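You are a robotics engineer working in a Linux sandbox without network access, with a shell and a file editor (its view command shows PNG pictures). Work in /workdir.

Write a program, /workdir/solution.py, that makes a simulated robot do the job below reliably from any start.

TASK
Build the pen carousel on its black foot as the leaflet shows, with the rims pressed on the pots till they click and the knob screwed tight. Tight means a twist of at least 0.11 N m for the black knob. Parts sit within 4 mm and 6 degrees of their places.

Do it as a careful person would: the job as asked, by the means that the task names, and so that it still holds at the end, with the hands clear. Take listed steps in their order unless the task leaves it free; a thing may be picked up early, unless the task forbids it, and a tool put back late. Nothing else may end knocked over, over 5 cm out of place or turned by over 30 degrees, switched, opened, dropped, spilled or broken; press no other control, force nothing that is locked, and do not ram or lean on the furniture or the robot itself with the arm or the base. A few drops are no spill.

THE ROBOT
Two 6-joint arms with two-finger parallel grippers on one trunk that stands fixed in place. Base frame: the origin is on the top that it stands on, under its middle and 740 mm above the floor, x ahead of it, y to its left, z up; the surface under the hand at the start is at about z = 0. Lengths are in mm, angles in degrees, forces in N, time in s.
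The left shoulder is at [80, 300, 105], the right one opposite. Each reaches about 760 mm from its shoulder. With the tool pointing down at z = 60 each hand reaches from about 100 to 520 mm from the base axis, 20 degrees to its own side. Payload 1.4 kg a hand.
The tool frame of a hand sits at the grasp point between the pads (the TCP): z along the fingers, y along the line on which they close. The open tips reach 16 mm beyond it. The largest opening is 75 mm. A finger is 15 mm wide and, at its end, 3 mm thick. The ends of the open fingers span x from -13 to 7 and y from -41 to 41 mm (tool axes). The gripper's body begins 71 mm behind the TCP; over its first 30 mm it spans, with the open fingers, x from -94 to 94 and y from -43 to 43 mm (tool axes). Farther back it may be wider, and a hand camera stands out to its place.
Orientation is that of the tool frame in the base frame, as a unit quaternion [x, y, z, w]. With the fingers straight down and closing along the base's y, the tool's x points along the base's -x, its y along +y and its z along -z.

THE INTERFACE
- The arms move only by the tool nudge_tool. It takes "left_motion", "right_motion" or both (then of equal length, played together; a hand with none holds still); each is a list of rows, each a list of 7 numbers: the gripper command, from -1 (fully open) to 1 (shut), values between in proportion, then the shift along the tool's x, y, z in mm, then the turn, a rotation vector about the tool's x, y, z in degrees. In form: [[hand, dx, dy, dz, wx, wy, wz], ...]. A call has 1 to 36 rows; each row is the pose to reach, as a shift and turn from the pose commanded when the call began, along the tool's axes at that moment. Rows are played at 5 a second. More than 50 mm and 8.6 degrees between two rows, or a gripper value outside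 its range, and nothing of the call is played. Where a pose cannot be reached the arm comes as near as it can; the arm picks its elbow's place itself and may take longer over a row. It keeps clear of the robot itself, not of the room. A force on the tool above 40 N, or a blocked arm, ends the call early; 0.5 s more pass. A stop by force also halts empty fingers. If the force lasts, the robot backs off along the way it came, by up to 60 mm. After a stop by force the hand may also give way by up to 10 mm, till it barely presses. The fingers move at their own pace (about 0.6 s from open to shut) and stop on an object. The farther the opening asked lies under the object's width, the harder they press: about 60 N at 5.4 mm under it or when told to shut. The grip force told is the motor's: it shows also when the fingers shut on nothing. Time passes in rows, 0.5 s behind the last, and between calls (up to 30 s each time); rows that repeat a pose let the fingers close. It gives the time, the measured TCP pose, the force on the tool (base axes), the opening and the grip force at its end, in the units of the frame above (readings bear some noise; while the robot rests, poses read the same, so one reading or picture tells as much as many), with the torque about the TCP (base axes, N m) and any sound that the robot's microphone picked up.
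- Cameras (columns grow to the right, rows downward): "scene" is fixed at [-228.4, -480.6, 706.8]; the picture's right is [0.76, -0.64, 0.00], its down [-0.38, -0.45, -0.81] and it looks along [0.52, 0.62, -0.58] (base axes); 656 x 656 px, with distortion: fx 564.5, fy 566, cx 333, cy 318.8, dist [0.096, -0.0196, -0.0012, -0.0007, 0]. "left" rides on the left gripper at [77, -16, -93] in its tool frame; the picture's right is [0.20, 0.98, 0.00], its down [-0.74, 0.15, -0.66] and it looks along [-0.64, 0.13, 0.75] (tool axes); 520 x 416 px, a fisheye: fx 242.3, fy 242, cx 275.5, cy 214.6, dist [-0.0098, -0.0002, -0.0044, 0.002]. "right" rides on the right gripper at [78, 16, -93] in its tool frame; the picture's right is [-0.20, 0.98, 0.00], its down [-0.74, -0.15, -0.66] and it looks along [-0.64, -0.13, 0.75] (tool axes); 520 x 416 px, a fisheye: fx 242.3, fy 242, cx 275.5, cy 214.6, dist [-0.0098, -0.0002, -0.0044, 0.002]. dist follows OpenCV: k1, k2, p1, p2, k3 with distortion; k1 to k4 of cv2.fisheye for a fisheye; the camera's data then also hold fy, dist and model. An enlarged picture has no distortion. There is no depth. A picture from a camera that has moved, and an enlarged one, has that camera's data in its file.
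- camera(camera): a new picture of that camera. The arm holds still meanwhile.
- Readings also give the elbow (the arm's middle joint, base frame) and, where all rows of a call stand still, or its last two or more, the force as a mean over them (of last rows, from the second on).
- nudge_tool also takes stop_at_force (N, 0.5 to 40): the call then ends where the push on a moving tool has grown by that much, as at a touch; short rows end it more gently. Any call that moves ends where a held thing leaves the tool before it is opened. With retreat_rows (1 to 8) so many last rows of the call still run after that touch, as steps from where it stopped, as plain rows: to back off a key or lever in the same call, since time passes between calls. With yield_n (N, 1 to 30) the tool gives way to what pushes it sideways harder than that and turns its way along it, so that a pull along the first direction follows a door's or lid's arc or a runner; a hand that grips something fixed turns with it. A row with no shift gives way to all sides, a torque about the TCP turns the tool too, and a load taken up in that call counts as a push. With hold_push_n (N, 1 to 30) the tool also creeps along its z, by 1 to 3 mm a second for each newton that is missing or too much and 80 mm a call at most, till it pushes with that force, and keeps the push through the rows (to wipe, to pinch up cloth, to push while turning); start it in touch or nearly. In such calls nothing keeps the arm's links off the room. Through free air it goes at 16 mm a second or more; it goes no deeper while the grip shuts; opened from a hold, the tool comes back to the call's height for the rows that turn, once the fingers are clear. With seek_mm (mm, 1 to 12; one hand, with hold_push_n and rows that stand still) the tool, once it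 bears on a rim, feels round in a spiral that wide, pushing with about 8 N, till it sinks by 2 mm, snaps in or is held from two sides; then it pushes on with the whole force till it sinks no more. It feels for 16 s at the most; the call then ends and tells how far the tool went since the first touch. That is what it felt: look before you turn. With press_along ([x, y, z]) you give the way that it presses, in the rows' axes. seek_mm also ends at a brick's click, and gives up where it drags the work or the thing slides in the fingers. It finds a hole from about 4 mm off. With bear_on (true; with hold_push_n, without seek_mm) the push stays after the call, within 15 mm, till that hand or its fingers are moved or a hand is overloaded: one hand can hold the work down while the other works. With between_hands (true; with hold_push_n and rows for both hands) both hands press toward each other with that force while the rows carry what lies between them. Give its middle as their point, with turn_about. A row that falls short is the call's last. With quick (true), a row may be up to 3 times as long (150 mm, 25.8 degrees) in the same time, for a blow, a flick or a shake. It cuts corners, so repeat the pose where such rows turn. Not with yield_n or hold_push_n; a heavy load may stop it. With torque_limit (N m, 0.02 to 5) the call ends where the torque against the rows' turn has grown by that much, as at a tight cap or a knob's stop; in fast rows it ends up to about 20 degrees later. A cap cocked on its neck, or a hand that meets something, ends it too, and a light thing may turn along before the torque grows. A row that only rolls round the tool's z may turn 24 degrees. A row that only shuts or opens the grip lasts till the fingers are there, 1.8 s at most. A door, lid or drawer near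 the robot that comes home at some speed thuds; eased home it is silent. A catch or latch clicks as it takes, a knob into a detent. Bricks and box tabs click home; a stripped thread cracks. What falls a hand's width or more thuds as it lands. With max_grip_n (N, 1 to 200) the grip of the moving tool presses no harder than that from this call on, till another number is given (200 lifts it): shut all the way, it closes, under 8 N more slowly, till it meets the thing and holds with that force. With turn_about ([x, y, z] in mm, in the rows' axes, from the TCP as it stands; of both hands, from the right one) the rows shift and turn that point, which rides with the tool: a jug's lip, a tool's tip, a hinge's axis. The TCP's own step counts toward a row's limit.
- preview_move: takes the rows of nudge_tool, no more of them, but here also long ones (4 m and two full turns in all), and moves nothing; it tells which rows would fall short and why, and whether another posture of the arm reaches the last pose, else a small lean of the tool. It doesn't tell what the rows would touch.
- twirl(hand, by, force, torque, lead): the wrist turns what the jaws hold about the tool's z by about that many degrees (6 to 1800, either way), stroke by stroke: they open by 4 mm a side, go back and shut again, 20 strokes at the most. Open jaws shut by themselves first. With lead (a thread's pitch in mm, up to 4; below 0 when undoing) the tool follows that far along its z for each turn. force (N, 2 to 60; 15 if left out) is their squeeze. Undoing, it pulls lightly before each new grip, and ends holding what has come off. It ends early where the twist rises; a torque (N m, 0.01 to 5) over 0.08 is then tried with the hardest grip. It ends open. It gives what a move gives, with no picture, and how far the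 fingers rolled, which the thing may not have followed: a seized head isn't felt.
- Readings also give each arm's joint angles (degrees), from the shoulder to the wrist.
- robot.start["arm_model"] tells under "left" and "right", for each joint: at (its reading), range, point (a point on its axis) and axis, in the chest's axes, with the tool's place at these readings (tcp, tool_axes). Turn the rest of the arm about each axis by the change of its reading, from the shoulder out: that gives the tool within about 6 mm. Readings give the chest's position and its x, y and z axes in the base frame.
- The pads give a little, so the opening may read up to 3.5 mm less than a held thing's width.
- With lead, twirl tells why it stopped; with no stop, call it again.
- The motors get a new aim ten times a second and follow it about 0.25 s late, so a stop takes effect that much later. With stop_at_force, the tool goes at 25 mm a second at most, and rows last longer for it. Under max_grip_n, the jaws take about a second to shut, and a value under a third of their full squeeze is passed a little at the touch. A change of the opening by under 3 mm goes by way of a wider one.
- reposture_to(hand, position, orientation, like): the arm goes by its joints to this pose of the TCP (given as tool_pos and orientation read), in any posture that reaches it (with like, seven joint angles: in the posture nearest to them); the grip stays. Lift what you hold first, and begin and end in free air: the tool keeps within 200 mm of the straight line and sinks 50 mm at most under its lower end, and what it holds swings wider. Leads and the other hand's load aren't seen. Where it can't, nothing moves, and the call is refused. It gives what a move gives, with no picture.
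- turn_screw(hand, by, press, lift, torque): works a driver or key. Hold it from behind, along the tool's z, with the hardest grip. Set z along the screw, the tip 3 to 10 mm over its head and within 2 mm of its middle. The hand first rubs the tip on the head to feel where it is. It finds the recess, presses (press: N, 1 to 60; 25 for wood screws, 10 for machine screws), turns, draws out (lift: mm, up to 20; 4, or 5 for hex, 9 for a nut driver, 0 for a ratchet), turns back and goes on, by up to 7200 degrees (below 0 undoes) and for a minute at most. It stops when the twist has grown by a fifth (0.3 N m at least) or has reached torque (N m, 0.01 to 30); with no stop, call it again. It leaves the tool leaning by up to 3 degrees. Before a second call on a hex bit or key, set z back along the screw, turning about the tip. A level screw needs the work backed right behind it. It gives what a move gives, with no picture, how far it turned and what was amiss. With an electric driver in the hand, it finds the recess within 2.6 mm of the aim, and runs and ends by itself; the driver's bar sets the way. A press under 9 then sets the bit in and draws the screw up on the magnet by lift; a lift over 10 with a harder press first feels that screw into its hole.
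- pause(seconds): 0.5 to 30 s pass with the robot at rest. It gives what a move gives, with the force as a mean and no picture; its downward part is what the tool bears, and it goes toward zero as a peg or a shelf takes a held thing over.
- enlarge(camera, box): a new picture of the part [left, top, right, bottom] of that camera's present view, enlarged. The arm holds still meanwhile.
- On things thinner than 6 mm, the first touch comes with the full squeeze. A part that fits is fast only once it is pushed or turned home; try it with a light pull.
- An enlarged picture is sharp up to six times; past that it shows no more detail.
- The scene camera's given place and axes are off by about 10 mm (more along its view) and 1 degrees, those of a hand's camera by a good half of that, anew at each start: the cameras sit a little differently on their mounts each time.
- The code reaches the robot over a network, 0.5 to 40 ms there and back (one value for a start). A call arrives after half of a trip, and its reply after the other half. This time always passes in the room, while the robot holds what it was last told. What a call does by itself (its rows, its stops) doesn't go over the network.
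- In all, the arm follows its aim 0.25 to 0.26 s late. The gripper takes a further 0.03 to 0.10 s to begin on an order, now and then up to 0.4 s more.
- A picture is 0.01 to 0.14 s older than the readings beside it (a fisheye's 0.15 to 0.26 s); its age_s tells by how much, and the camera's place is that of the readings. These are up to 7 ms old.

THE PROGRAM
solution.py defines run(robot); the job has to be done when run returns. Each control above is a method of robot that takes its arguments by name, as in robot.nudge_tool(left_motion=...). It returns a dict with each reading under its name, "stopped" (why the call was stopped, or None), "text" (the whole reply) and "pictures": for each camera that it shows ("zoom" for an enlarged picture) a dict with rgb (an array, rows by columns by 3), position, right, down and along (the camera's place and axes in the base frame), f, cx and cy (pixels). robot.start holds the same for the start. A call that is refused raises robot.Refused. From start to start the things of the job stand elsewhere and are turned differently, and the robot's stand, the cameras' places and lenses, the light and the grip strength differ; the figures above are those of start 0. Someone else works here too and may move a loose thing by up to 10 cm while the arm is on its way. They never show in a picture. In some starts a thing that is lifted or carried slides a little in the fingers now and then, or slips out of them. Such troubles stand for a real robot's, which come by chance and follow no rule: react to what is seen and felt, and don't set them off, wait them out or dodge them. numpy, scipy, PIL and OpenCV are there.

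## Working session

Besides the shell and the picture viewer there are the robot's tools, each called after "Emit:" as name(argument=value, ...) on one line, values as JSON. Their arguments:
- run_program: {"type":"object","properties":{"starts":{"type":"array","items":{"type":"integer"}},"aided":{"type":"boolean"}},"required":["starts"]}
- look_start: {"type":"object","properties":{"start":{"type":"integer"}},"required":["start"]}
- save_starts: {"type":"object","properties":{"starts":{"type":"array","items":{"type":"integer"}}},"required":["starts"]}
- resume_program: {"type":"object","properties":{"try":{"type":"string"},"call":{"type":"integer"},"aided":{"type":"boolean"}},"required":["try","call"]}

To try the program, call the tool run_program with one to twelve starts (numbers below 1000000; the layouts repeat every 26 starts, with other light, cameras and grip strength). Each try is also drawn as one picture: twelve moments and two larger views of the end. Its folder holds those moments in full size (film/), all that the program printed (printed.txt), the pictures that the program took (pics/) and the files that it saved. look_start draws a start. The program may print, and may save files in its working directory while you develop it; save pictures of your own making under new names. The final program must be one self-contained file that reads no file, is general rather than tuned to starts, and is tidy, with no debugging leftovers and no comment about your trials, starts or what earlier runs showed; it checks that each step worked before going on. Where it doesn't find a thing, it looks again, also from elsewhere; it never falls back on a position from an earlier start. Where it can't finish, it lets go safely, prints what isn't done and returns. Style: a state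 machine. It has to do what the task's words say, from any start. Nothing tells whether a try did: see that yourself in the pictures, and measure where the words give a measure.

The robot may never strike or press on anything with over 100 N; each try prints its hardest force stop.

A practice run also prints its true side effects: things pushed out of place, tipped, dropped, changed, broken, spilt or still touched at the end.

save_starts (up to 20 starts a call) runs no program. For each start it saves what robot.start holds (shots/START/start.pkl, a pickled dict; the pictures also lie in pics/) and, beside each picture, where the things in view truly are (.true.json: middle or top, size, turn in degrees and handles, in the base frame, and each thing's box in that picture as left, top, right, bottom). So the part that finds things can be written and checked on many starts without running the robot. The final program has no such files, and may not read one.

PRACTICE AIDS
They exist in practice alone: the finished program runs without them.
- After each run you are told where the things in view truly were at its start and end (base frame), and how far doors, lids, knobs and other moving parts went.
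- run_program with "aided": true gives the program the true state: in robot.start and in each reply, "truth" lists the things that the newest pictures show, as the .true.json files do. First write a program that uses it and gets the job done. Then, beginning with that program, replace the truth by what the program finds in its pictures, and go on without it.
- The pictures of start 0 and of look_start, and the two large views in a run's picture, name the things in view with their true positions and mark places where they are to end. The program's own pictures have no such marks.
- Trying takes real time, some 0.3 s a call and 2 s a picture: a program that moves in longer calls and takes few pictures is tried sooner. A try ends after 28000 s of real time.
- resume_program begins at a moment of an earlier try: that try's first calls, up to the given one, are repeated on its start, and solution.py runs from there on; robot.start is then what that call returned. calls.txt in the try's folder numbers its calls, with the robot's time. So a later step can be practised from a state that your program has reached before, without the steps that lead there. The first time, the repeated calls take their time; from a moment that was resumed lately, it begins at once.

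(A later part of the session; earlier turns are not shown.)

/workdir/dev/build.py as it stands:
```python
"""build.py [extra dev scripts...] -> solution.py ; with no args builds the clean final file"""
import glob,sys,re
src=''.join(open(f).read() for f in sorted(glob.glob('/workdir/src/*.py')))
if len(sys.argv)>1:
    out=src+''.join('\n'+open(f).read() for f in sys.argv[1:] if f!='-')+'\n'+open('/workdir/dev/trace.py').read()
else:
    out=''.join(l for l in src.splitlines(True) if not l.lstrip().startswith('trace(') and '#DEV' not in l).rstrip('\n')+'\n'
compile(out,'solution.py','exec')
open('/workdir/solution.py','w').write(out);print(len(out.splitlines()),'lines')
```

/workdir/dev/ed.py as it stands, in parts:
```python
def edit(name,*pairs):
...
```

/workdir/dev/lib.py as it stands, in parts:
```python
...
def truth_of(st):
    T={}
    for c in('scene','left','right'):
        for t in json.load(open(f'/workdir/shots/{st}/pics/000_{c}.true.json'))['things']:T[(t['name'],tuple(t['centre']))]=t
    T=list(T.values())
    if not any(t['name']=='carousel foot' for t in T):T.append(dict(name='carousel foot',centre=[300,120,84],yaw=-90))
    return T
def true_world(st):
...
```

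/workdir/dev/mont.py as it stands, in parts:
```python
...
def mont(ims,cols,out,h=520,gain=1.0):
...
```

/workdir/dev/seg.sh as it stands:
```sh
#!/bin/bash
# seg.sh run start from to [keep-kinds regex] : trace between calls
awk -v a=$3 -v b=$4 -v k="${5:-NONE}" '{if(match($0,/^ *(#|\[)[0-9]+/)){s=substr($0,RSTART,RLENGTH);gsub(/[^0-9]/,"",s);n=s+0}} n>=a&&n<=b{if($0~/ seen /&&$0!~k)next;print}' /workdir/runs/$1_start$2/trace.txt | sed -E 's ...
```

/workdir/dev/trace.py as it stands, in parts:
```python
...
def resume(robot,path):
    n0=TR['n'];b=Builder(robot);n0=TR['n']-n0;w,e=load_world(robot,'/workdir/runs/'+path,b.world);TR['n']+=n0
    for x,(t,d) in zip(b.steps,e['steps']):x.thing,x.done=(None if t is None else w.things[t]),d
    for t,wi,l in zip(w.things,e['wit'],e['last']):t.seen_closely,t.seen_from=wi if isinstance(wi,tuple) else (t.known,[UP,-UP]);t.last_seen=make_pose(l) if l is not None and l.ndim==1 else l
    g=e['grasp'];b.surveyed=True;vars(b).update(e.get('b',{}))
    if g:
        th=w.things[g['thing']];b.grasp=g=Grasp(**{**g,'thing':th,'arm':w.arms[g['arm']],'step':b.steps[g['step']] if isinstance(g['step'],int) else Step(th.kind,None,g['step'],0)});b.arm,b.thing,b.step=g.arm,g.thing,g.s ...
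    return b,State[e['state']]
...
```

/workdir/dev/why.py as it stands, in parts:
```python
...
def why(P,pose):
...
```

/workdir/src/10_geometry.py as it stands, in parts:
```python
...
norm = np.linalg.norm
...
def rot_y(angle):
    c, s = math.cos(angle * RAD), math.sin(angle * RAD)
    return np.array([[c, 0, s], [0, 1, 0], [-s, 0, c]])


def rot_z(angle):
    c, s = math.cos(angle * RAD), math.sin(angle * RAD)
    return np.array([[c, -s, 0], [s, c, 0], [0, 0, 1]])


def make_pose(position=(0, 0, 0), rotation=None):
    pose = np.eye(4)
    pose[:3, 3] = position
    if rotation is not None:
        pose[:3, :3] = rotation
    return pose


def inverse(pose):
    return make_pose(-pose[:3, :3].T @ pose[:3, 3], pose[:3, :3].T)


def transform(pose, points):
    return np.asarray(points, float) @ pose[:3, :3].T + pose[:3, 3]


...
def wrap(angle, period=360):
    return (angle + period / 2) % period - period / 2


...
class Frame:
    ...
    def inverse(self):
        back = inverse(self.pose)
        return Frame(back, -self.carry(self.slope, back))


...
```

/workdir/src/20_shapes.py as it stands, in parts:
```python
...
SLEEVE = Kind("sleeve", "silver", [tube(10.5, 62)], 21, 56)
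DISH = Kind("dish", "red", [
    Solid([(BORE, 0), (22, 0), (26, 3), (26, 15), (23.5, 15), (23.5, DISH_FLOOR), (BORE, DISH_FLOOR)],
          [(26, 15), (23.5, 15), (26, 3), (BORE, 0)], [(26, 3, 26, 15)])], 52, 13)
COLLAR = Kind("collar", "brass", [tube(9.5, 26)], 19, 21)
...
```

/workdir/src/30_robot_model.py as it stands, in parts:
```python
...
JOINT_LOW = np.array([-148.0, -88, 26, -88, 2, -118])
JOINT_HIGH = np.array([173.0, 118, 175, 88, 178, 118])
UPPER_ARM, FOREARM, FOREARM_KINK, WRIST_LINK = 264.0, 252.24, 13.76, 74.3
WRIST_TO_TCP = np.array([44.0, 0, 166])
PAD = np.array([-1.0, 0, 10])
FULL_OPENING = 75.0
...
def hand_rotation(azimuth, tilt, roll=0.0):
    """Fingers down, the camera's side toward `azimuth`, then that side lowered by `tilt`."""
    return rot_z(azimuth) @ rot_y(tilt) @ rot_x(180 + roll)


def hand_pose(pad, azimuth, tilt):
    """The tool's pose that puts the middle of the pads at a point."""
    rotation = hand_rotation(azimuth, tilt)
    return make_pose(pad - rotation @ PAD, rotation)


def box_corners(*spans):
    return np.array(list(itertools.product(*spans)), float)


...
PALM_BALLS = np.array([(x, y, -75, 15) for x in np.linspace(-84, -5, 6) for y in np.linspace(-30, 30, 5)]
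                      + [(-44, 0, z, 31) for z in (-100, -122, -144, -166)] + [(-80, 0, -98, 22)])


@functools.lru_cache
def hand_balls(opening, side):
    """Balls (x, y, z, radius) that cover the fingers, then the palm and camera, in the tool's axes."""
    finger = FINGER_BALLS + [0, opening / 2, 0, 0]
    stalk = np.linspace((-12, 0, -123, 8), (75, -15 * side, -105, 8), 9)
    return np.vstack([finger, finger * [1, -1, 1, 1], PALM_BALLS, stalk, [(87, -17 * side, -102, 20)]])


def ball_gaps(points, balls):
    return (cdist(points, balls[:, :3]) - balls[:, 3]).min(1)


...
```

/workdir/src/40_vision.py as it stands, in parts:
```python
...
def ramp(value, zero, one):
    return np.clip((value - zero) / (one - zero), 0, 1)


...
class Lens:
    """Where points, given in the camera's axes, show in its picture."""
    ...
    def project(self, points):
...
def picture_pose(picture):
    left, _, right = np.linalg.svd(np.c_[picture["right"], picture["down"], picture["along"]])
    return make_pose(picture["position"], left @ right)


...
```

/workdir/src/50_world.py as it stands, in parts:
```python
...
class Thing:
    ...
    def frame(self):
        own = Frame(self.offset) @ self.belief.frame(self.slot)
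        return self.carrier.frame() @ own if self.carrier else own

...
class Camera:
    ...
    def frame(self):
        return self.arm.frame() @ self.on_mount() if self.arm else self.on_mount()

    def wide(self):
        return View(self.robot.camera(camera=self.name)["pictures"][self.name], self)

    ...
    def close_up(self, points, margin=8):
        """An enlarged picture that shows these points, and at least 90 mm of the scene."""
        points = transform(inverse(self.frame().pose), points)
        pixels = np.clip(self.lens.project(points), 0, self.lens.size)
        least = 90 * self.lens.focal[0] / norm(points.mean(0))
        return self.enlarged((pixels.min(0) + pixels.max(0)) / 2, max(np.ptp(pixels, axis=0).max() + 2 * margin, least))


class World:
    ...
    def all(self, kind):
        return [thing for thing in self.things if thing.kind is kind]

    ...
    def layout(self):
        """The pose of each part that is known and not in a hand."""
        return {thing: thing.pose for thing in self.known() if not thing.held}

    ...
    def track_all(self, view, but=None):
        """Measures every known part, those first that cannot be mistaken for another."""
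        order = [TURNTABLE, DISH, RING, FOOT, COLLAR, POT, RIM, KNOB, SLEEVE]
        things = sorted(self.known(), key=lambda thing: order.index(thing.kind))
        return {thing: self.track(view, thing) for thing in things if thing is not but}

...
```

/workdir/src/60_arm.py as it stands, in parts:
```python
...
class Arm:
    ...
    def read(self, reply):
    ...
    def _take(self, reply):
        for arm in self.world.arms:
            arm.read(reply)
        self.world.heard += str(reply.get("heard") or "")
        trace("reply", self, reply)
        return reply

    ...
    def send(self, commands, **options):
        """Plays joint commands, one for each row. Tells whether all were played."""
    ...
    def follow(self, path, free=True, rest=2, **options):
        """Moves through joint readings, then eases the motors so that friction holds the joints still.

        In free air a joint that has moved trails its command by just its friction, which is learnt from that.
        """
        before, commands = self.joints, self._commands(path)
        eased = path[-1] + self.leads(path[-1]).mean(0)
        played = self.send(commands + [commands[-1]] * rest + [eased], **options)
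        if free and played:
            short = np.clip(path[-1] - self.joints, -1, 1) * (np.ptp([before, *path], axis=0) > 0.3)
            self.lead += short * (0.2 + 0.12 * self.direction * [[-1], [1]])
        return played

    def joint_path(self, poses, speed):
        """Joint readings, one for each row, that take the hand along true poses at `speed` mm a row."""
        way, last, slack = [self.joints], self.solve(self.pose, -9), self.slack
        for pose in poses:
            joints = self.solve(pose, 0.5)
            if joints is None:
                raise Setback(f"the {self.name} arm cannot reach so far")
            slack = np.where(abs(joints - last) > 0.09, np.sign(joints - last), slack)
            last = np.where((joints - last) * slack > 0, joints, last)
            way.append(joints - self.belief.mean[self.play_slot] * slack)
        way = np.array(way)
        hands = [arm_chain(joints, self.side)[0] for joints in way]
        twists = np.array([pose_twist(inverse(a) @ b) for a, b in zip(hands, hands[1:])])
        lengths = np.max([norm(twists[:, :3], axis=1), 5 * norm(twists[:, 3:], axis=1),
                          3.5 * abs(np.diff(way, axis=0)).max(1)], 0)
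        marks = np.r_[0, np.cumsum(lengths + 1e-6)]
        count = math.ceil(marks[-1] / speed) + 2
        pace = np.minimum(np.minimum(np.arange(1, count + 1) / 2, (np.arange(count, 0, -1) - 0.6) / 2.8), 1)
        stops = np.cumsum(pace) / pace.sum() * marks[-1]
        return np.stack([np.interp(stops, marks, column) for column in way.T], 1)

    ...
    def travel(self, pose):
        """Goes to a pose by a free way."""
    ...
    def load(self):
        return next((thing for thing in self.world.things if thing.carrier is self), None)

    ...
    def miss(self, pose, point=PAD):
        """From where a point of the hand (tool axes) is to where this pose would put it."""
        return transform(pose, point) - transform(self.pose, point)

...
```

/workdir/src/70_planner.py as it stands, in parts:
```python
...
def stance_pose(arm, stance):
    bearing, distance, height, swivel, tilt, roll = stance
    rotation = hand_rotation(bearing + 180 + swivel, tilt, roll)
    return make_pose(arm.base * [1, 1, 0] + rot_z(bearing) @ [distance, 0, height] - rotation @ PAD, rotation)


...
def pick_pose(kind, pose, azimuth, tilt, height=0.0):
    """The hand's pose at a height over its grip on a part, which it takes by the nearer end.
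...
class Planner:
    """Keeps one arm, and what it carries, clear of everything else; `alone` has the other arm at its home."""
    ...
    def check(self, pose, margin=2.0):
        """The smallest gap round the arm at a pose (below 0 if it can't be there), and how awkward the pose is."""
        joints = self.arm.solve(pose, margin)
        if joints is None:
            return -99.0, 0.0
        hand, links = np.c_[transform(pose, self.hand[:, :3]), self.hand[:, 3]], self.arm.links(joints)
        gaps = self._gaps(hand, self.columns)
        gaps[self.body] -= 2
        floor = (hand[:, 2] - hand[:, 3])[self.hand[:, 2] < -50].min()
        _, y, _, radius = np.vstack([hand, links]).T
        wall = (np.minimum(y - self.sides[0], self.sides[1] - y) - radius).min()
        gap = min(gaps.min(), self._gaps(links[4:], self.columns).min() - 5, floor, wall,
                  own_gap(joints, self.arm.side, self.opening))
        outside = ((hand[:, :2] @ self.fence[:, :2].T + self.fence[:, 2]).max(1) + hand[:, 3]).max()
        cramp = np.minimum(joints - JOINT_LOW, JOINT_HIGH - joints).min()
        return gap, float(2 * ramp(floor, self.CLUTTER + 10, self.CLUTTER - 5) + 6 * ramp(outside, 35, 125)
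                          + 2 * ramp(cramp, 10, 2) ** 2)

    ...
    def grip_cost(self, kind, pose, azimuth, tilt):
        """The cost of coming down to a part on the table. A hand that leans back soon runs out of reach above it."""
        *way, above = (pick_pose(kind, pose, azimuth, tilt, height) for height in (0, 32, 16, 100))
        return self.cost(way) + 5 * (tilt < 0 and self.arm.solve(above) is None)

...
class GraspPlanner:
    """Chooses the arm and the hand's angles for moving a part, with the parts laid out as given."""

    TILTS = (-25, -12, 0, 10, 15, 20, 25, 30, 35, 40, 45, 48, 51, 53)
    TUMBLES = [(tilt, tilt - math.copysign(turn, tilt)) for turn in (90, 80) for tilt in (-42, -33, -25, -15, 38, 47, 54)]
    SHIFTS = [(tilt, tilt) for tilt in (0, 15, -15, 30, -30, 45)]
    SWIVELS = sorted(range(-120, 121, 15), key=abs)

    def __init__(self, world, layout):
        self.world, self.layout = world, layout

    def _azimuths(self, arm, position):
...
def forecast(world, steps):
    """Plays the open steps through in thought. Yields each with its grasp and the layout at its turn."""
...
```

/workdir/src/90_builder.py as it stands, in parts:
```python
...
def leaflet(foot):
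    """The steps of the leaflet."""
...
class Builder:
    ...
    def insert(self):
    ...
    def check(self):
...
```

```bash
cd /workdir && cat dev/body2.py dev/mont.py; cat > dev/x9.py <<'E'
def run(robot):
    b,_=resume(robot,'026_start62/ck87.pkl');w=b.world;a=w.arms[0];a.asked_opening=35;ims=[]
    for st in([-25,330,150,-90,55,0],[-25,330,150,-20,55,0],[-25,330,150,60,55,0],[-25,330,150,-20,0,0],[-25,330,150,70,0,0],[-25,330,170,70,-35,0]):
        try:a.travel(stance_pose(a,st))
        except Setback as e:print(e);continue
        w.track_all(a.camera.wide())
        v=w.scene.close_up(transform(a.pose,box_corners((50,110),(-45,15),(-130,-70))));im=np.clip((v.image/255)**.5*300,0,255).astype(np.uint8)[...,::-1].copy()
        ims.append((im,v.lens.__dict__,inverse(w.scene.frame().pose)@a.pose))
    pickle.dump(ims,open('cam.pkl','wb'))
E
python3 dev/build.py dev/x9.py
```

```text
exec(open('/workdir/dev/lib.py').read())
import re,collections
from scipy.optimize import least_squares
out,JJ=pickle.load(open('/workdir/runs/020_start8/probe.pkl','rb'));out+=[(*o,75) for o in pickle.load(open('/workdir/runs/019_start8/probe.pkl','rb'))[0]]
S=[];C=collections.Counter();OA=[]
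for s,J,r,op in out:
    m=re.search(r'row (\d+): ([^;]*)',r);C[s,m and m[2][-8:]]+=1
    if not m or int(m[1])<6:continue
    k=int(m[1])-1;j=(J[k-1]+J[k])/2;T=shifted(arm_chain(j,s)[0],arm_base(s)-[60,300,0])
    if 'other arm' in m[2]:OA.append((s,j,op))
    if 'body' not in m[2]:continue
    h=transform(T,hand_balls(75,s)[:,:3]);_,pts,ax=arm_chain(j,s);l=link_balls(pts+arm_base(s),ax,s)
    if norm(h[:,:2]+[60,300],axis=1).min()<70 or (norm(l[:,:2],axis=1)-l[:,3]).min()<25:continue
    S.append((T,s,op,pts+arm_base(s)-[60,300,0],j))
nf=2*len(FINGER_BALLS);zf=hand_balls(75,1)[:nf,2]
def gaps(p,full,which=False):
    R0,top,X,Y,Z,rc,rt,rb,Ru,x0=p;o=[]
    for T,s,op,pts,j in S:
        H=hand_balls(75 if full else op,s);h=transform(T,H[:,:3]);r=H[:,3].copy();r[-1]+=rc;r[:nf]+=np.interp(zf,(-54,16),(rb,rt))
        g1=np.hypot(norm(h[:,:2]-(pts[1][:2] if s>0 else [20,0])*np.array(x0),axis=1),np.maximum(h[:,2]-top,0))-R0
        g2=norm(np.maximum(np.c_[abs(h[:,:2]),h[:,2]]-[X,Y,Z],0),axis=1)
        g3=cdist(h,np.linspace(pts[1],pts[2],15)[2:]).min(1)-Ru if s>0 else g1+99
        g=[(x-r).min() for x in(g1,g2,g3)];o.append((np.argmin(g),min(g),op) if which else min(g))
    return np.array(o)
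if __name__=='__main__':
  print(C,len(S))
  for full in(1,0):
    r=least_squares(gaps,[55,103,30,100,45,0,15,8,40,.1],loss='soft_l1',f_scale=3,args=(full,),max_nfev=40);W=gaps(r.x,full,True);print(r.x,round(r.cost))
    for k in range(3):
        for op in(75,36):
            g=W[(W[:,0]==k)&(W[:,2]==op),1];print('  ',k,op,len(g),len(g) and np.percentile(g,[0,5,25,50,75,95,100]).round())
import sys,cv2,numpy as np
def mont(ims,cols,out,h=520,gain=1.0):
    L=[]
    for im in ims:
        if isinstance(im,str):
            n=im.split('/')[-1];im=cv2.imread(im)
        else:n=''
        im=cv2.resize(im,(int(im.shape[1]*h/im.shape[0]),h),interpolation=cv2.INTER_AREA if h<im.shape[0] else cv2.INTER_CUBIC)
        if gain!=1: im=(255*(im/255.)**(1/gain)).astype(np.uint8)
        cv2.putText(im,n,(3,12),0,.45,(0,255,255),1);L.append(im)
    w=max(i.shape[1] for i in L)
    L=[np.pad(i,((0,0),(0,w-i.shape[1]),(0,0))) for i in L]
    while len(L)%cols:L.append(np.zeros_like(L[0]))
    cv2.imwrite(out,np.vstack([np.hstack(L[i:i+cols]) for i in range(0,len(L),cols)]))
if __name__=='__main__':
    mont(sys.argv[4:],int(sys.argv[1]),'/tmp/m.png',int(sys.argv[2]),float(sys.argv[3]))
2553 lines
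```

Emit:
resume_program(try="026_start62", call=87)

```text
start 62: the program ran to its end; ended at 140 s after 9 calls; force stops 0; side effects: none; picture: runs/035_start62/film.png
truly, at the start (base frame, mm): blue bearing ring middle [324.0, 382.0, 6.0], turned -121.0 degrees; wooden turntable middle [631.0, 446.0, 19.0], turned -138.0 degrees; long silver sleeve middle [683.0, 326.0, 31.0], turned 9.0 degrees; red clip dish middle [559.0, 185.0, 8.0], turned -138.0 degrees; brass collar middle [737.0, 363.0, 13.0], turned 130.0 degrees; small pen pot middle [394.0, 428.0, 43.0], turned 67.0 degrees; small pen pot middle [334.0, 261.0, 43.0], turned 46.0 degrees; small pen pot middle [400.0, 198.0, 43.0], turned 132.0 degrees; black knob middle [499.0, 80.0, 13.0], turned 127.0 degrees; black pot rim middle [216.0, 334.0, 6.0], turned 123.0 degrees; black pot rim middle [416.0, 60.0, 6.0], turned 47.0 degrees; black pot rim middle [481.0, 155.0, 6.0], turned -143.0 degrees; leaflet middle [343.0, -336.0, 133.0], turned -135.0 degrees; carousel foot middle [509.0, 297.0, 84.0], turned -135.0 degrees; white sole plate middle [322.0, -95.0, 9.0], turned -135.0 degrees; grey felt pad middle [296.0, 83.0, 7.0], turned -135.0 degrees
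truly, at the end (base frame, mm): blue bearing ring middle [324.0, 382.0, 6.0], turned -121.0 degrees; wooden turntable middle [631.0, 446.0, 19.0], turned -138.0 degrees; long silver sleeve middle [359.0, 125.0, 31.0], turned -52.0 degrees; red clip dish middle [261.0, 272.0, 8.0], turned -139.0 degrees; brass collar middle [737.0, 363.0, 13.0], turned 130.0 degrees; small pen pot middle [394.0, 428.0, 43.0], turned 67.0 degrees; small pen pot middle [334.0, 261.0, 43.0], turned 46.0 degrees; small pen pot middle [400.0, 198.0, 43.0], turned 132.0 degrees; black knob middle [499.0, 80.0, 13.0], turned 127.0 degrees; black pot rim middle [216.0, 334.0, 6.0], turned 123.0 degrees; black pot rim middle [416.0, 60.0, 6.0], turned 47.0 degrees; black pot rim middle [481.0, 155.0, 6.0], turned -143.0 degrees; grey felt pad middle [296.0, 83.0, 7.0], turned -135.0 degrees; grey felt pad middle [352.0, 27.0, 7.0], turned -135.0 degrees; round magnet middle [205.0, 120.0, 6.0], turned 45.0 degrees; leaflet middle [343.0, -336.0, 133.0], turned -135.0 degrees
  #96 t=140 travel left [-25. 330. 170.  70. -35.  -0.] None
the left arm has no free way
real 9 cpu 1 calls 96 t 139.7
```

```bash
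cd /workdir && cat > dev/x9.py <<'E'
def run(robot):
    b,_=resume(robot,'026_start62/ck87.pkl');w=b.world;a=w.arms[0];a.asked_opening=35;ims=[]
    P=Planner(w,a,75,w.layout())
    for az,ti in((140,55),(185,55),(230,55),(140,0),(230,0)):
        c=max((min(P.check(stance_pose(a,st))[0],30)-.01*st[0],st) for be in range(-60,30,10) for d in range(200,600,50) for h in(130,170,210) for st in[[be,d,h,wrap(az-180-be),ti,0]])
        print(c)
        try:a.travel(stance_pose(a,c[1]))
        except Setback as e:print(e);continue
        w.track_all(a.camera.wide())
        v=w.scene.close_up(transform(a.pose,box_corners((50,110),(-45,15),(-130,-70))));im=np.clip((v.image/255)**.5*300,0,255).astype(np.uint8)[...,::-1].copy()
        ims.append((im,v.lens.__dict__,inverse(w.scene.frame().pose)@a.pose))
    pickle.dump(ims,open('cam.pkl','wb'))
E
python3 dev/build.py dev/x9.py
```

```text
2556 lines
```

Emit:
resume_program(try="026_start62", call=87)

```text
start 62: the program ran to its end; ended at 153 s after 18 calls; force stops 0; side effects: none; picture: runs/036_start62/film.png
truly, at the start (base frame, mm): blue bearing ring middle [324.0, 382.0, 6.0], turned -121.0 degrees; wooden turntable middle [631.0, 446.0, 19.0], turned -138.0 degrees; long silver sleeve middle [683.0, 326.0, 31.0], turned 9.0 degrees; red clip dish middle [559.0, 185.0, 8.0], turned -138.0 degrees; brass collar middle [737.0, 363.0, 13.0], turned 130.0 degrees; small pen pot middle [394.0, 428.0, 43.0], turned 67.0 degrees; small pen pot middle [334.0, 261.0, 43.0], turned 46.0 degrees; small pen pot middle [400.0, 198.0, 43.0], turned 132.0 degrees; black knob middle [499.0, 80.0, 13.0], turned 127.0 degrees; black pot rim middle [216.0, 334.0, 6.0], turned 123.0 degrees; black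 pot rim middle [416.0, 60.0, 6.0], turned 47.0 degrees; black pot rim middle [481.0, 155.0, 6.0], turned -143.0 degrees; leaflet middle [343.0, -336.0, 133.0], turned -135.0 degrees; carousel foot middle [509.0, 297.0, 84.0], turned -135.0 degrees; white sole plate middle [322.0, -95.0, 9.0], turned -135.0 degrees; grey felt pad middle [296.0, 83.0, 7.0], turned -135.0 degrees
truly, at the end (base frame, mm): blue bearing ring middle [324.0, 382.0, 6.0], turned -121.0 degrees; wooden turntable middle [631.0, 446.0, 19.0], turned -138.0 degrees; long silver sleeve middle [359.0, 125.0, 31.0], turned -52.0 degrees; red clip dish middle [261.0, 272.0, 8.0], turned -139.0 degrees; brass collar middle [737.0, 363.0, 13.0], turned 130.0 degrees; small pen pot middle [394.0, 428.0, 43.0], turned 67.0 degrees; small pen pot middle [334.0, 261.0, 43.0], turned 46.0 degrees; small pen pot middle [400.0, 198.0, 43.0], turned 132.0 degrees; black knob middle [499.0, 80.0, 13.0], turned 127.0 degrees; black pot rim middle [216.0, 334.0, 6.0], turned 123.0 degrees; black pot rim middle [416.0, 60.0, 6.0], turned 47.0 degrees; black pot rim middle [481.0, 155.0, 6.0], turned -143.0 degrees; eraser shell middle [209.0, 18.0, 10.0], turned -135.0 degrees; yellow foam core middle [265.0, -39.0, 7.0], turned -135.0 degrees; round magnet middle [166.0, 81.0, 6.0], turned 45.0 degrees; round magnet middle [127.0, 42.0, 6.0], turned 45.0 degrees
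      [104] left knob seen 0.83 sup 0.59 col 1.59 sur 0.2 tw [-0.1  0.2 -0.3  0.   0.   0. ] 
      [104] left sleeve seen 0.61 sup 0.90 col 1.60 sur 0.9 tw [ 0.5  0.4 -0.1  0.1 -0.1  0. ] 
real 20 cpu 2 calls 105 t 152.9
```

```bash
cd /workdir && cat > dev/camball.py <<'E'
exec(open('/workdir/dev/lib.py').read())
L=[]
B=eval(sys.argv[1]) if len(sys.argv)>1 else hand_balls(35,1)[-4:]
for im,ld,T in pickle.load(open(glob.glob('/workdir/runs/036_start62/cam.pkl')[0],'rb')):
    lens=Lens.__new__(Lens);lens.__dict__=ld;o=im.copy()
    for b in B:
        p=transform(T,b[:3]);c=lens.project(p);cv2.circle(o,tuple(c.astype(int).tolist()),int(b[3]*lens.focal[0]/p[2]),(0,255,0),1,cv2.LINE_AA)
    c=lens.project(transform(T,[77,-16,-93])).astype(int);cv2.drawMarker(o,tuple(c.tolist()),(0,0,255),0,8)
    o=np.pad(o,((200,200),(200,200),(0,0)));L.append(o[c[1]+40:c[1]+360,c[0]+40:c[0]+360])
mont(L,3,'/tmp/m.png',400)
E
python3 dev/camball.py
```

```text
(no output)
```

View /tmp/m.png

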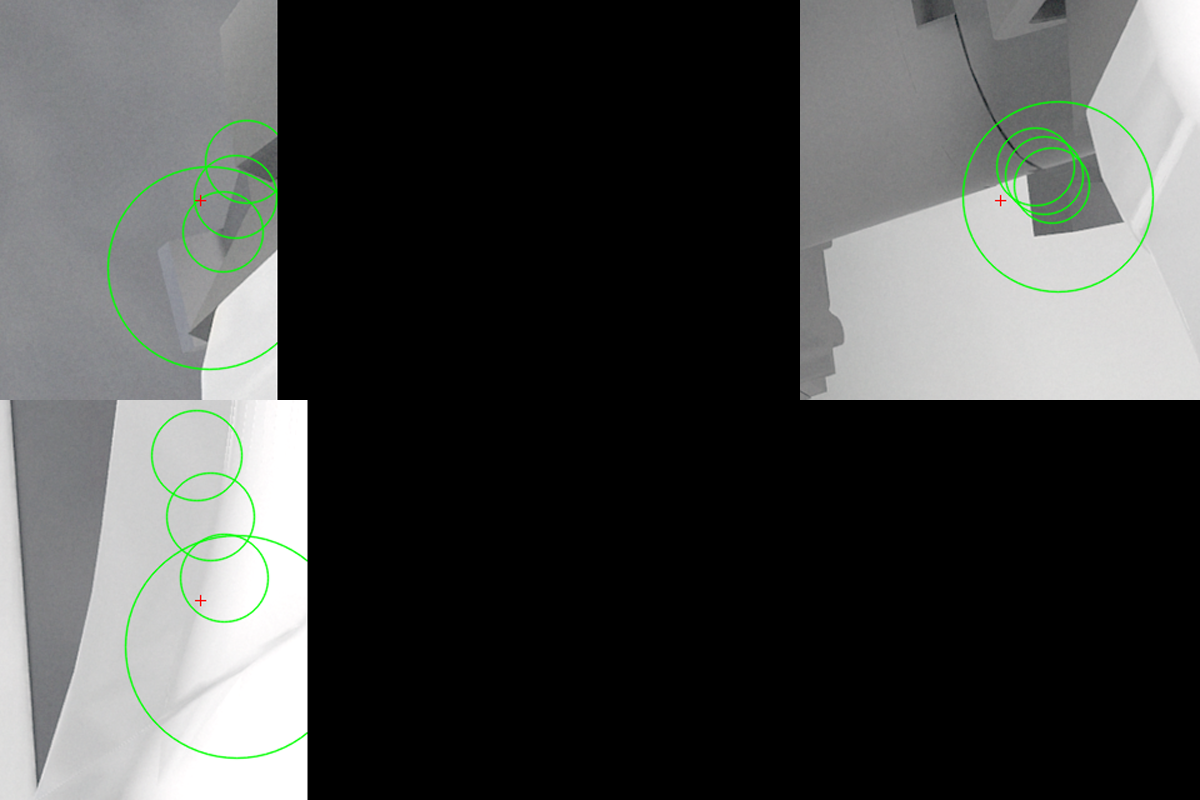

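```bash
cd /workdir && dev/seg.sh 026 62 87 135 collar 170 | head -70; cat dev/why.py dev/ed.py
```

```text
#87 STATE PLAN
 #87 forecast collar inf False
 #87 PLAN collar [747.41 371.48] -> [294.92 352.83 0. ] left 53 180 210 0 None 7.3 14.5
#87 STATE APPROACH
 #87 travel left [5.95 628.7 125. -5.95 53. -0. ] [8, 28, 27]
 [91] left collar seen 1.00 sup 0.84 col 1.58 sur 1.1 tw [0.1 0.3 -0.6 0.1 -0. 0. ] 
 #93 travel left [6.07 678.49 57.08 -6.07 53. -0. ] [9]
 [95] left collar seen 1.00 sup 0.79 col 1.57 sur 4.4 tw [0.1 0.6 -1. 0.1 0.1 0. ] 
 settle 0 [-3. -0.33 -14.47] 1.6
 settle 1 [-0.72 -1.69 5.74] 0.5
 #97 settled [-1.02 -0.59 6.11]
#97 STATE GRIP
 [99] left+ collar seen 1.00 sup 0.07 col 0.63 sur 0.1 tw [0.1 0.2 0.1 -0. -0. 0. ] MISS
 [100] left+ collar seen 1.00 sup 0.08 col 0.63 sur 0.1 tw [-0.1 0.3 0.1 -0. 0. 0. ] MISS
 [100] left+ collar seen 1.00 sup 0.07 col 0.63 sur 0.1 tw [-1. 0.2 0.1 -0. -0. -0. ] MISS
 [101] right+ collar seen 0.69 sup 0.36 col 0.60 sur 0.5 tw [0.9 2.6 0.3 0. -0. 0. ] MISS
 [101] right+ collar seen 0.69 sup 0.31 col 0.60 sur 0.4 tw [1.6 3.2 0.2 0. -0. 0. ] MISS
Setback: the collar isn't between the fingers
#101 STATE RECOVER
#103 STATE PLAN
 #107 found collar [748.43 373.38 12.57] 2 73
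 [107] right+ collar seen 1.00 sup 0.52 col 0.91 sur 0.1 tw [0.2 0.1 -0. -0. -0.1 0. ] 
 [108] right+ collar seen 1.00 sup 0.59 col 0.92 sur 0.5 tw [-0.6 -0.6 -0.2 -0.1 -0. 0. ] 
 [109] left+ collar seen 1.00 sup 0.13 col 0.47 sur 0.4 tw [-1.1 -0.3 -0.3 -0. 0. 0. ] MISS
 [109] left+ collar seen 1.00 sup 0.81 col 1.00 sur 18.5 tw [7.8 1.6 10.9 -0.3 6.3 -0. ] 
 #109 forecast collar inf False
 #109 PLAN blue ring [333.36 387.58] -> [519.65 303.24 15.98] left 35 195 180 68 None 0.0 2.1
#109 STATE APPROACH
 #109 travel left [17.77 287.01 125. -2.77 35. -0. ] [9, 40]
 [112] left collar seen 1.00 sup 0.65 col 1.10 sur 1.0 tw [-0.1 -1.4 -0.2 -0.1 0.1 -0.1] 
 [113] scene+ collar seen 1.00 sup 0.61 col 1.07 sur 17.9 tw [-7.5 0.3 -1.6 -0. 0.1 0. ] 
 #113 travel left [17.79 286.83 43.89 -2.79 35. 0. ] [9]
 settle 0 [0.14 0.66 0.88] 0.4
 #115 settled [0.14 0.66 0.88]
#115 STATE GRIP
 settle 0 [2.42 0.62 1.28] 0.3
 settle 1 [-1.38 0.15 -0.65] 0.8
 settle 2 [-1.51 -0.19 -0.88] 0.8
 #120 settled [-0.82 0.19 -0.21]
 #120 pad [0.82 -0.19 12.21]
#122 STATE CARRY
 #123 travel left [0.41 459.78 194.42 -0.41 34.76 -0.36] [25, 6]
#125 STATE LINE_UP
 [127] left collar seen 1.00 sup 0.36 col 1.40 sur 1.6 tw [0.3 -0.9 -0.5 -0. 0. -0.1] MISS
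 [128] right+ collar seen 1.00 sup 0.42 col 1.35 sur 3.8 tw [-0.1 -1.4 1. -0.1 -0.4 0. ] MISS
 settle 0 [0.39 2.07 -6.73] 0.2
 settle 1 [1.42 1.02 3.58] 0.7
 settle 2 [-0.73 0.18 -3.11] 0.5
 settle 3 [3.57 1.1 5.22] 0.9
 #132 settled [-0.53 0.82 -2.89]
 [134] left collar seen 1.00 sup 0.39 col 1.40 sur 2.0 tw [0.4 -0.9 -0.5 -0. -0.1 -0.1] MISS
 [135] right+ collar seen 1.00 sup 0.37 col 1.39 sur 0.4 tw [0.3 -0.2 -0.2 -0.1 -0.3 0. ] MISS
#135 STATE INSERT
exec(open('/workdir/dev/lib.py').read())
def why(P,pose):
    a=P.arm;j=a.solve(pose)
    if j is None:
        j=a.solve(pose,-360)
        if j is None:return 'far'
        i=np.argmin(np.minimum(j-JOINT_LOW,JOINT_HIGH-j));return f'j{i}={j[i]:.0f}'
    hand,links=np.c_[transform(pose,P.hand[:,:3]),P.hand[:,3]],a.links(j);g=P._gaps(hand,P.columns);g[P.body]-=2
    _,y,_,r=np.vstack([hand,links]).T
    D=dict(h=g.min(),l=P._gaps(links[4:],P.columns).min()-5,f=(hand[:, 2] - hand[:, 3])[P.hand[:, 2] < -50].min(),w=(np.minimum(y-P.sides[0],P.sides[1]-y)-r).min(),o=own_gap(j,a.side,P.opening))
    k=min(D,key=D.get);return f'{k}{D[k]:.0f}(e{j[2]:.0f})'
def edit(name,*pairs):
    import glob
    p=glob.glob(f'/workdir/src/*{name}*.py')[0];s=open(p).read()
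    for old,new in zip(pairs[::2],pairs[1::2]):
        if isinstance(old,tuple):
            i=s.index(old[0]);j=s.index(old[1],i+1) if old[1] else len(s);s=s[:i]+new+s[j:]
        else:
            assert s.count(old)==1,(s.count(old),old);s=s.replace(old,new)
    open(p,'w').write(s)
```

```bash
cd /workdir && python3 - <<'E'
import pickle,numpy as np
for run in('026_start62','026_start13','026_start17','025_start4'):
    L=pickle.load(open(f'runs/{run}/log.pkl','rb'))['log']
    last=None;out=[]
    for n,(k,kw,r) in enumerate(L):
        if isinstance(r,str):continue
        if n in(91,99) and run.endswith('62'):print(k,list(r.keys()),r.get('t'),L[n-1][2].get('t'),{a:b for a,b in list(r['pictures'].values())[0].items() if a in('age_s',)})
        if 'left_tool_pos' not in r:continue
        if k in('camera','enlarge') and last is not None and lk not in('camera','enlarge'):
            out.append((np.linalg.norm(np.array(r['left_tool_pos'])-last['left_tool_pos']),n,r['left_joint angles'][3],r['t']-last['t']))
        last,lk=r,k
    o=np.array(out);print(run,len(o),len(o) and np.percentile(o[:,0],[50,90,99]).round(2),len(o) and o[np.argsort(-o[:,0])[:6]].round(1).tolist())
E
```

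```text
camera ['stopped', 'text', 'taken', 'pictures'] None 144.0 {'age_s': 0.243}
enlarge ['stopped', 'text', '3.10 times; it has an f, cx and cy of its own', 'pictures'] None 153.1 {'age_s': 0.234}
026_start62 0 0 0
026_start13 0 0 0
026_start17 0 0 0
025_start4 0 0 0
```

```bash
cd /workdir && python3 - <<'E'
exec(open('/workdir/dev/lib.py').read())
for run in('026_start62','026_start13','026_start17','025_start4'):
    L=pickle.load(open(f'runs/{run}/log.pkl','rb'))['log']
    def tp(r,c):return make_pose(r[c+'_tool_pos'],Rotation.from_quat(r[c+'_orientation']).as_matrix())
    M={c:inverse(tp(L[0][2],c))@picture_pose(L[0][2]['pictures'][c]) for c in('left','right')}
    last=None;out=[]
    for n,(k,kw,r) in enumerate(L):
        if isinstance(r,str):continue
        if n in(91,99,100) and run.endswith('62'):print(k,r['text'],r['taken'],last['t'])
        if 'left_tool_pos' in r:last=r;continue
        c=kw['camera']
        if c!='scene' and k=='camera':
            P=picture_pose(r['pictures'][c])@inverse(M[c]);out.append((norm(P[:3,3]-last[c+'_tool_pos']),n,last[c+'_joint angles'][3]))
        elif c!='scene':out.append((norm(np.array(r['pictures']['zoom']['position'])-(tp(last,c)@M[c])[:3,3]),n,last[c+'_joint angles'][3]))
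    o=np.array(out);print(run,len(o),len(o) and np.percentile(o[:,0],[50,90,99]).round(2),len(o) and o[np.argsort(-o[:,0])[:8]].round(1).tolist())
E
```

```text
camera taken  144.0Traceback (most recent call last):
  File "<stdin>", line 9, in <module>
KeyError: 'taken'
```

```bash
cd /workdir && python3 - <<'E'
exec(open('/workdir/dev/lib.py').read())
for run in('026_start62','026_start13','026_start17','025_start4'):
    L=pickle.load(open(f'runs/{run}/log.pkl','rb'))['log']
    def tp(r,c):return make_pose(r[c+'_tool_pos'],Rotation.from_quat(r[c+'_orientation']).as_matrix())
    M={c:inverse(tp(L[0][2],c))@picture_pose(L[0][2]['pictures'][c]) for c in('left','right')}
    last=None;out=[]
    for n,(k,kw,r) in enumerate(L):
        if isinstance(r,str):continue
        if 'left_tool_pos' in r:last=r;continue
        c=kw['camera']
        if c!='scene':out.append((norm(np.array(next(iter(r['pictures'].values()))['position'])-(tp(last,c)@M[c])[:3,3]),n,last[c+'_joint angles'][3]))
    o=np.array(out);print(run,len(o),len(o) and np.percentile(o[:,0],[50,90,99]).round(2),len(o) and o[np.argsort(-o[:,0])[:8]].round(1).tolist())
E
```

```text
026_start62 237 [0.36 0.7  1.83] [[3.5, 106.0, 25.8], [3.4, 109.0, 25.8], [2.1, 100.0, 31.7], [1.4, 520.0, 75.6], [1.4, 522.0, 75.6], [1.4, 521.0, 75.6], [1.3, 519.0, 75.6], [1.3, 517.0, 75.6]]
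026_start13 242 [0.47 0.73 0.86] [[1.0, 82.0, 79.9], [1.0, 81.0, 79.9], [0.9, 117.0, 143.7], [0.8, 568.0, 46.6], [0.8, 326.0, 98.0], [0.8, 416.0, 122.3], [0.8, 273.0, 64.0], [0.8, 643.0, 47.9]]
026_start17 229 [0.43 0.84 1.23] [[1.3, 231.0, 96.3], [1.2, 220.0, 92.9], [1.2, 221.0, 92.9], [1.2, 236.0, 97.4], [1.2, 237.0, 97.4], [1.1, 230.0, 96.3], [1.1, 212.0, 91.3], [1.0, 213.0, 91.3]]
025_start4 240 [0.59 0.9  1.14] [[1.4, 465.0, 56.8], [1.2, 499.0, 57.8], [1.1, 543.0, 58.5], [1.1, 545.0, 58.5], [1.1, 537.0, 58.1], [1.1, 581.0, 59.2], [1.0, 462.0, 56.8], [1.0, 555.0, 58.2]]
```

```bash
cd /workdir && python3 - <<'E'
import sys;sys.path.insert(0,'dev')
from ed import edit
edit('robot_model',
'''def ball_gaps(points, balls):''',
'''def floor_gap(pose, side):
    """How far the hand's palm and camera stay over the table."""
    camera = transform(pose, CAMERA_CORNERS * [1, side, 1])[:, 2] - 3
    return min(camera.min(), (transform(pose, PALM_BALLS[:, :3])[:, 2] - PALM_BALLS[:, 3]).min())


def ball_gaps(points, balls):''',
'''(-80, 0, -98, 22)])
''','''(-80, 0, -98, 22)])
CAMERA_CORNERS = transform(make_pose((83.5, -17.3, -100.5), rot_z(-11.5) @ rot_y(-41)), box_corners(*[(-10, 10)] * 3))
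''')
edit('planner',
'''        floor = (hand[:, 2] - hand[:, 3])[self.hand[:, 2] < -50].min()
''','''        floor = floor_gap(pose, self.arm.side)
''',
'''        return gap, float(2 * ramp(floor, self.CLUTTER + 10, self.CLUTTER - 5) + 6 * ramp(outside, 35, 125)
                          + 2 * ramp(cramp, 10, 2) ** 2)''',
'''        return gap, float(2 * ramp(floor, self.CLUTTER + 15, self.CLUTTER) + 6 * ramp(outside, 35, 125)
                          + 2 * ramp(cramp, 10, 2) ** 2 + 4 * ramp(joints[2], STRETCHED + 12, JOINT_LOW[2]) ** 2)''',
'48, 51, 53)','48, 51, 53, 55, 57, 62)')
edit('robot_model','UPPER_ARM, FOREARM, FOREARM_KINK,','STRETCHED = 48.0\nUPPER_ARM, FOREARM, FOREARM_KINK,')
edit('60_arm',
'''        played = self.send(commands + [commands[-1]] * rest + [eased], **options)
''','''        played = self.send(commands + [commands[-1]] * rest + [eased], **options)
        self.come_to_rest()
''',
'''    def joint_path(self''','''    def come_to_rest(self):
        """Waits for a nearly straight arm, which creeps on after a move."""
        for _ in range(4 if self.joints[2] < STRETCHED else 0):
            before = self.pose
            self._take(self.robot.pause(seconds=0.5))
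            if norm(self.miss(before)) < 1:
                break

    def joint_path(self''')
s=open('dev/lib.py').read()
s=s.replace("""    for c in('scene','left','right'):
        for t in json.load(open(f'/workdir/shots/{st}/pics/000_{c}.true.json'))['things']""","""    for f in glob.glob('/workdir/shots/*/pics/*.true.json'):
      if (int(f.split('/')[3])-st)%26==0:
        for t in json.load(open(f))['things']""")
open('dev/lib.py','w').write(s)
s=open('dev/why.py').read().replace("(hand[:, 2] - hand[:, 3])[P.hand[:, 2] < -50].min()","floor_gap(pose,a.side)");open('dev/why.py','w').write(s)
E
python3 - <<'E'
exec(open('/workdir/dev/why.py').read())
for T,z,r in((57.27,22.1,0),(62.1,34.65,0),(62.13,40.14,-20.2),(63.96,43.18,20)):print(floor_gap(make_pose([0,0,z]-hand_rotation(0,T,r)@PAD,hand_rotation(0,T,r)),1))
H=hand_balls(75,1)
for T in(-50,-42,-33,-25):
    p=hand_pose(np.array([0,0,11.]),0,T);h=transform(p,H[:,:3]);print(T,floor_gap(p,1),(h[:,2]-H[:,3])[H[:,2]<-50].min())
E
```

```text
-5.011796196836013
-4.839872759530053
-4.296287864297973
-2.4152948513902146
-50 -12.944741955519323 -24.09234842361512
-42 3.629469837793277 -9.480267406770299
-33 22.0819583691138 7.152917889737342
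-25 37.9588461736372 21.79245525325649
```

Emit:
save_starts(starts=[13,14,16,17,18,19])

```text
shots/13: start.pkl, pics/000_scene.true.json, pics/000_right.true.json, pics/000_left.true.json
shots/14: start.pkl, pics/000_scene.true.json, pics/000_right.true.json, pics/000_left.true.json
shots/16: start.pkl, pics/000_scene.true.json, pics/000_right.true.json, pics/000_left.true.json
shots/17: start.pkl, pics/000_scene.true.json, pics/000_right.true.json, pics/000_left.true.json
shots/18: start.pkl, pics/000_scene.true.json, pics/000_right.true.json, pics/000_left.true.json
shots/19: start.pkl, pics/000_scene.true.json, pics/000_right.true.json, pics/000_left.true.json
```

```bash
cd /workdir && python3 - <<'E'
import sys;sys.path.insert(0,'dev')
from ed import edit
edit('robot_model',
('def floor_gap(','def ball_gaps'),
'''def floor_gap(pose, side):
    """How far the hand, but for the ends of its fingers, stays over the table."""
    balls = hand_balls(FULL_OPENING, side)[:-1]
    balls = np.vstack([balls[balls[:, 2] < -50], np.c_[CAMERA_CORNERS * [1, side, 1], np.ones(8)]])
    return (transform(pose, balls[:, :3])[:, 2] - balls[:, 3]).min()


''')
edit('planner','self.CLUTTER + 15, self.CLUTTER)','self.CLUTTER + 13, self.CLUTTER - 2)')
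E
(python3 dev/plan0.py 10 15 23 2>&1 | cut -c1-700 & python3 dev/plan0.py 21 25 2>&1 | cut -c1-700; wait)
```

```text
21 [509. 297.] [-425.  609.]
    ASIDE-ring:l10/0.4/1.2 ASIDE-dish:l48/3.9/7.4 ring:l30/0.0/2.1 able:l35/0.0/1.6 pot:l35/0.0/0.4 pot:l25/0.0/1.8 pot:l35/0.0/0.5 rim:l20/0.0/0.6 rim:l30/0.2/1.4 rim:l25/0.1/0.9 eeve:l53/0.4/4.4 dish:l25/0.0/1.3 llar:l40/0.3/1.2 knob:l35~50/0.0/1.4 43s
25 [509. 297.] [-425.  595.]
    ASIDE-eeve:l45/0.1/0.8 ASIDE-dish:l30/0.2/0.5 ring:l30/0.0/2.1 ASIDE-pot:l30/0.0/0.2 able:l35/0.0/1.5 pot:l25/0.0/1.8 pot:l30/0.0/0.6 pot:l30/0.0/0.3 rim:l30/0.0/1.1 rim:l25/0.2/1.2 rim:l25/0.1/0.7 eeve:l53/0.0/3.7 dish:l25/0.0/1.3 llar:l40/1.4/2.4 knob:l35~50/0.0/1.4 40s
10 [509. 297.] [-425.  541.]
    ASIDE-dish:l30/0.1/1.8 ASIDE-eeve:l45/0.5/1.1(10s) ring:l25/0.4/3.2 able:l40/0.0/1.6 pot:l25/0.0/1.8 pot:l45/0.0/1.3 pot:l30/0.0/0.3 rim:l30/0.3/1.6 rim:l30/0.0/1.4(8s) rim:l25/1.4/2.0 eeve:l53/0.0/3.6 dish:l25/0.1/1.4 llar:l53/4.7/6.4 knob:l35~50/0.0/1.4 87s
15 [250. 220.] [-425.  504.]
    ASIDE-llar:l0/1.0/2.5 ASIDE-knob:l-12/1.7/4.5 ring:l35/0.2/2.2 ASIDE-pot:l30/0.0/0.3 able:l35/0.1/1.6 pot:l15/0.1/0.6 pot:l25/0.0/0.3 pot:r30/0.0/0.4 rim:l10/0.0/0.2 rim:l30/2.0/2.9 rim:r35/0.1/1.5 eeve:l35/0.0/3.4 dish:l25/0.8/2.0 llar:l30/0.0/0.6 knob:l35~40/0.0/2.3 62s
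23 [300. 120.] [-425.  573.]
    ASIDE-rim:l15/2.8/3.1 ring:l30/0.0/2.1 able:l40/0.0/1.6 pot:l20/0.0/0.4 pot:l30/0.0/0.5 pot:l30/0.0/0.3 rim:l15/0.5/0.8 rim:l20/0.1/0.7 rim:l10/0.0/0.4 eeve:l57/0.3/4.1 dish:l30/0.1/1.4 llar:l30/0.1/0.8 knob:l30~50/0.0/1.0 43s
```

```bash
cd /workdir && python3 - <<'E'
exec(open('/workdir/dev/why.py').read())
trace=lambda *a:0
for st,K,tilts in((10,COLLAR,(51,53,55,57)),(21,DISH,(45,48,51,53)),(23,SLEEVE,(53,57,62))):
  w=true_world(st);a=w.arms[0];t=w.all(K)[0];steps=leaflet(w.foot);w.foot.built_in=True
  for step,g,lay in forecast(w,steps):
    if step.kind is K:break
  for L in(w.layout(),lay):
    P=Planner(w,a,K.opening,L,(t,),alone=True)
    for tilt in tilts:
        print(st,tilt,[[why(P,pick_pose(K,t.pose,az,tilt,h)) for h in(0,32)]+[round(P.grip_cost(K,t.pose,az,tilt),1)] for az in(180,195)])
E
```

```text
10 51 [['h-7(e39)', 'h11(e40)', inf], ['h-5(e37)', 'h13(e38)', inf]]
10 53 [['h-6(e46)', 'h11(e47)', inf], ['h-6(e45)', 'h13(e46)', inf]]
10 55 [['h-8(e52)', 'h10(e53)', inf], ['h-8(e51)', 'h12(e52)', inf]]
10 57 [['h-10(e56)', 'h9(e58)', inf], ['h-10(e55)', 'h11(e57)', inf]]
10 51 [['h-11(e39)', 'h1(e40)', inf], ['h-14(e37)', 'h0(e38)', inf]]
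10 53 [['h-12(e46)', 'h-2(e47)', inf], ['h-16(e45)', 'h-2(e46)', inf]]
10 55 [['h-12(e52)', 'h-7(e53)', inf], ['h-15(e51)', 'h-7(e52)', inf]]
10 57 [['h-12(e56)', 'h-12(e58)', inf], ['h-15(e55)', 'h-12(e57)', inf]]
21 45 [['h-3(e37)', 'h25(e38)', inf], ['h-0(e34)', 'h25(e35)', inf]]
21 48 [['h-8(e48)', 'h17(e49)', inf], ['h-5(e46)', 'h18(e47)', inf]]
21 51 [['h-11(e56)', 'h11(e57)', inf], ['h-7(e55)', 'h11(e55)', inf]]
21 53 [['h-13(e61)', 'h9(e62)', inf], ['h-9(e60)', 'h9(e60)', inf]]
21 45 [['h-22(e37)', 'h-17(e38)', inf], ['h-22(e34)', 'h-22(e35)', inf]]
21 48 [['h-22(e48)', 'h-17(e49)', inf], ['h-22(e46)', 'h-22(e47)', inf]]
21 51 [['h-22(e56)', 'h-17(e57)', inf], ['h-22(e55)', 'h-22(e55)', inf]]
21 53 [['h-22(e61)', 'h-17(e62)', inf], ['h-22(e60)', 'h-22(e60)', inf]]
23 53 [['h25(e35)', 'h53(e34)', 2.5], ['h32(e38)', 'h64(e38)', 1.7]]
23 57 [['h17(e49)', 'h43(e49)', 0.4], ['h23(e51)', 'h54(e51)', 0.3]]
23 62 [['h7(e60)', 'h32(e61)', 3.6], ['h11(e62)', 'h42(e62)', 2.4]]
23 53 [['f46(e35)', 'l69(e34)', 2.5], ['f46(e38)', 'l69(e38)', 1.7]]
23 57 [['f35(e49)', 'f67(e49)', 0.4], ['f35(e51)', 'f67(e51)', 0.3]]
23 62 [['f23(e60)', 'f55(e61)', 1.6], ['f23(e62)', 'f55(e62)', 1.6]]
```

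```bash
cd /workdir && python3 - <<'E'
import sys;sys.path.insert(0,'dev')
from ed import edit
edit('planner','aside.pick_cost < grasp.pick_cost - 1)','aside.pick_cost < grasp.pick_cost + 0.2)')
E
(python3 dev/plan0.py 10 13 14 16 0 1 2 3 4 5 2>&1 | cut -c1-700 > /tmp/a.txt & python3 dev/plan0.py 22 17 18 19 20 6 7 8 9 11 12 2>&1 | cut -c1-700 >/tmp/b.txt; wait); cat /tmp/a.txt /tmp/b.txt
```

```text
Still running in the background as job /tmp/bash_jobs.1000/6614bad6b4ec (pid 10023).
```

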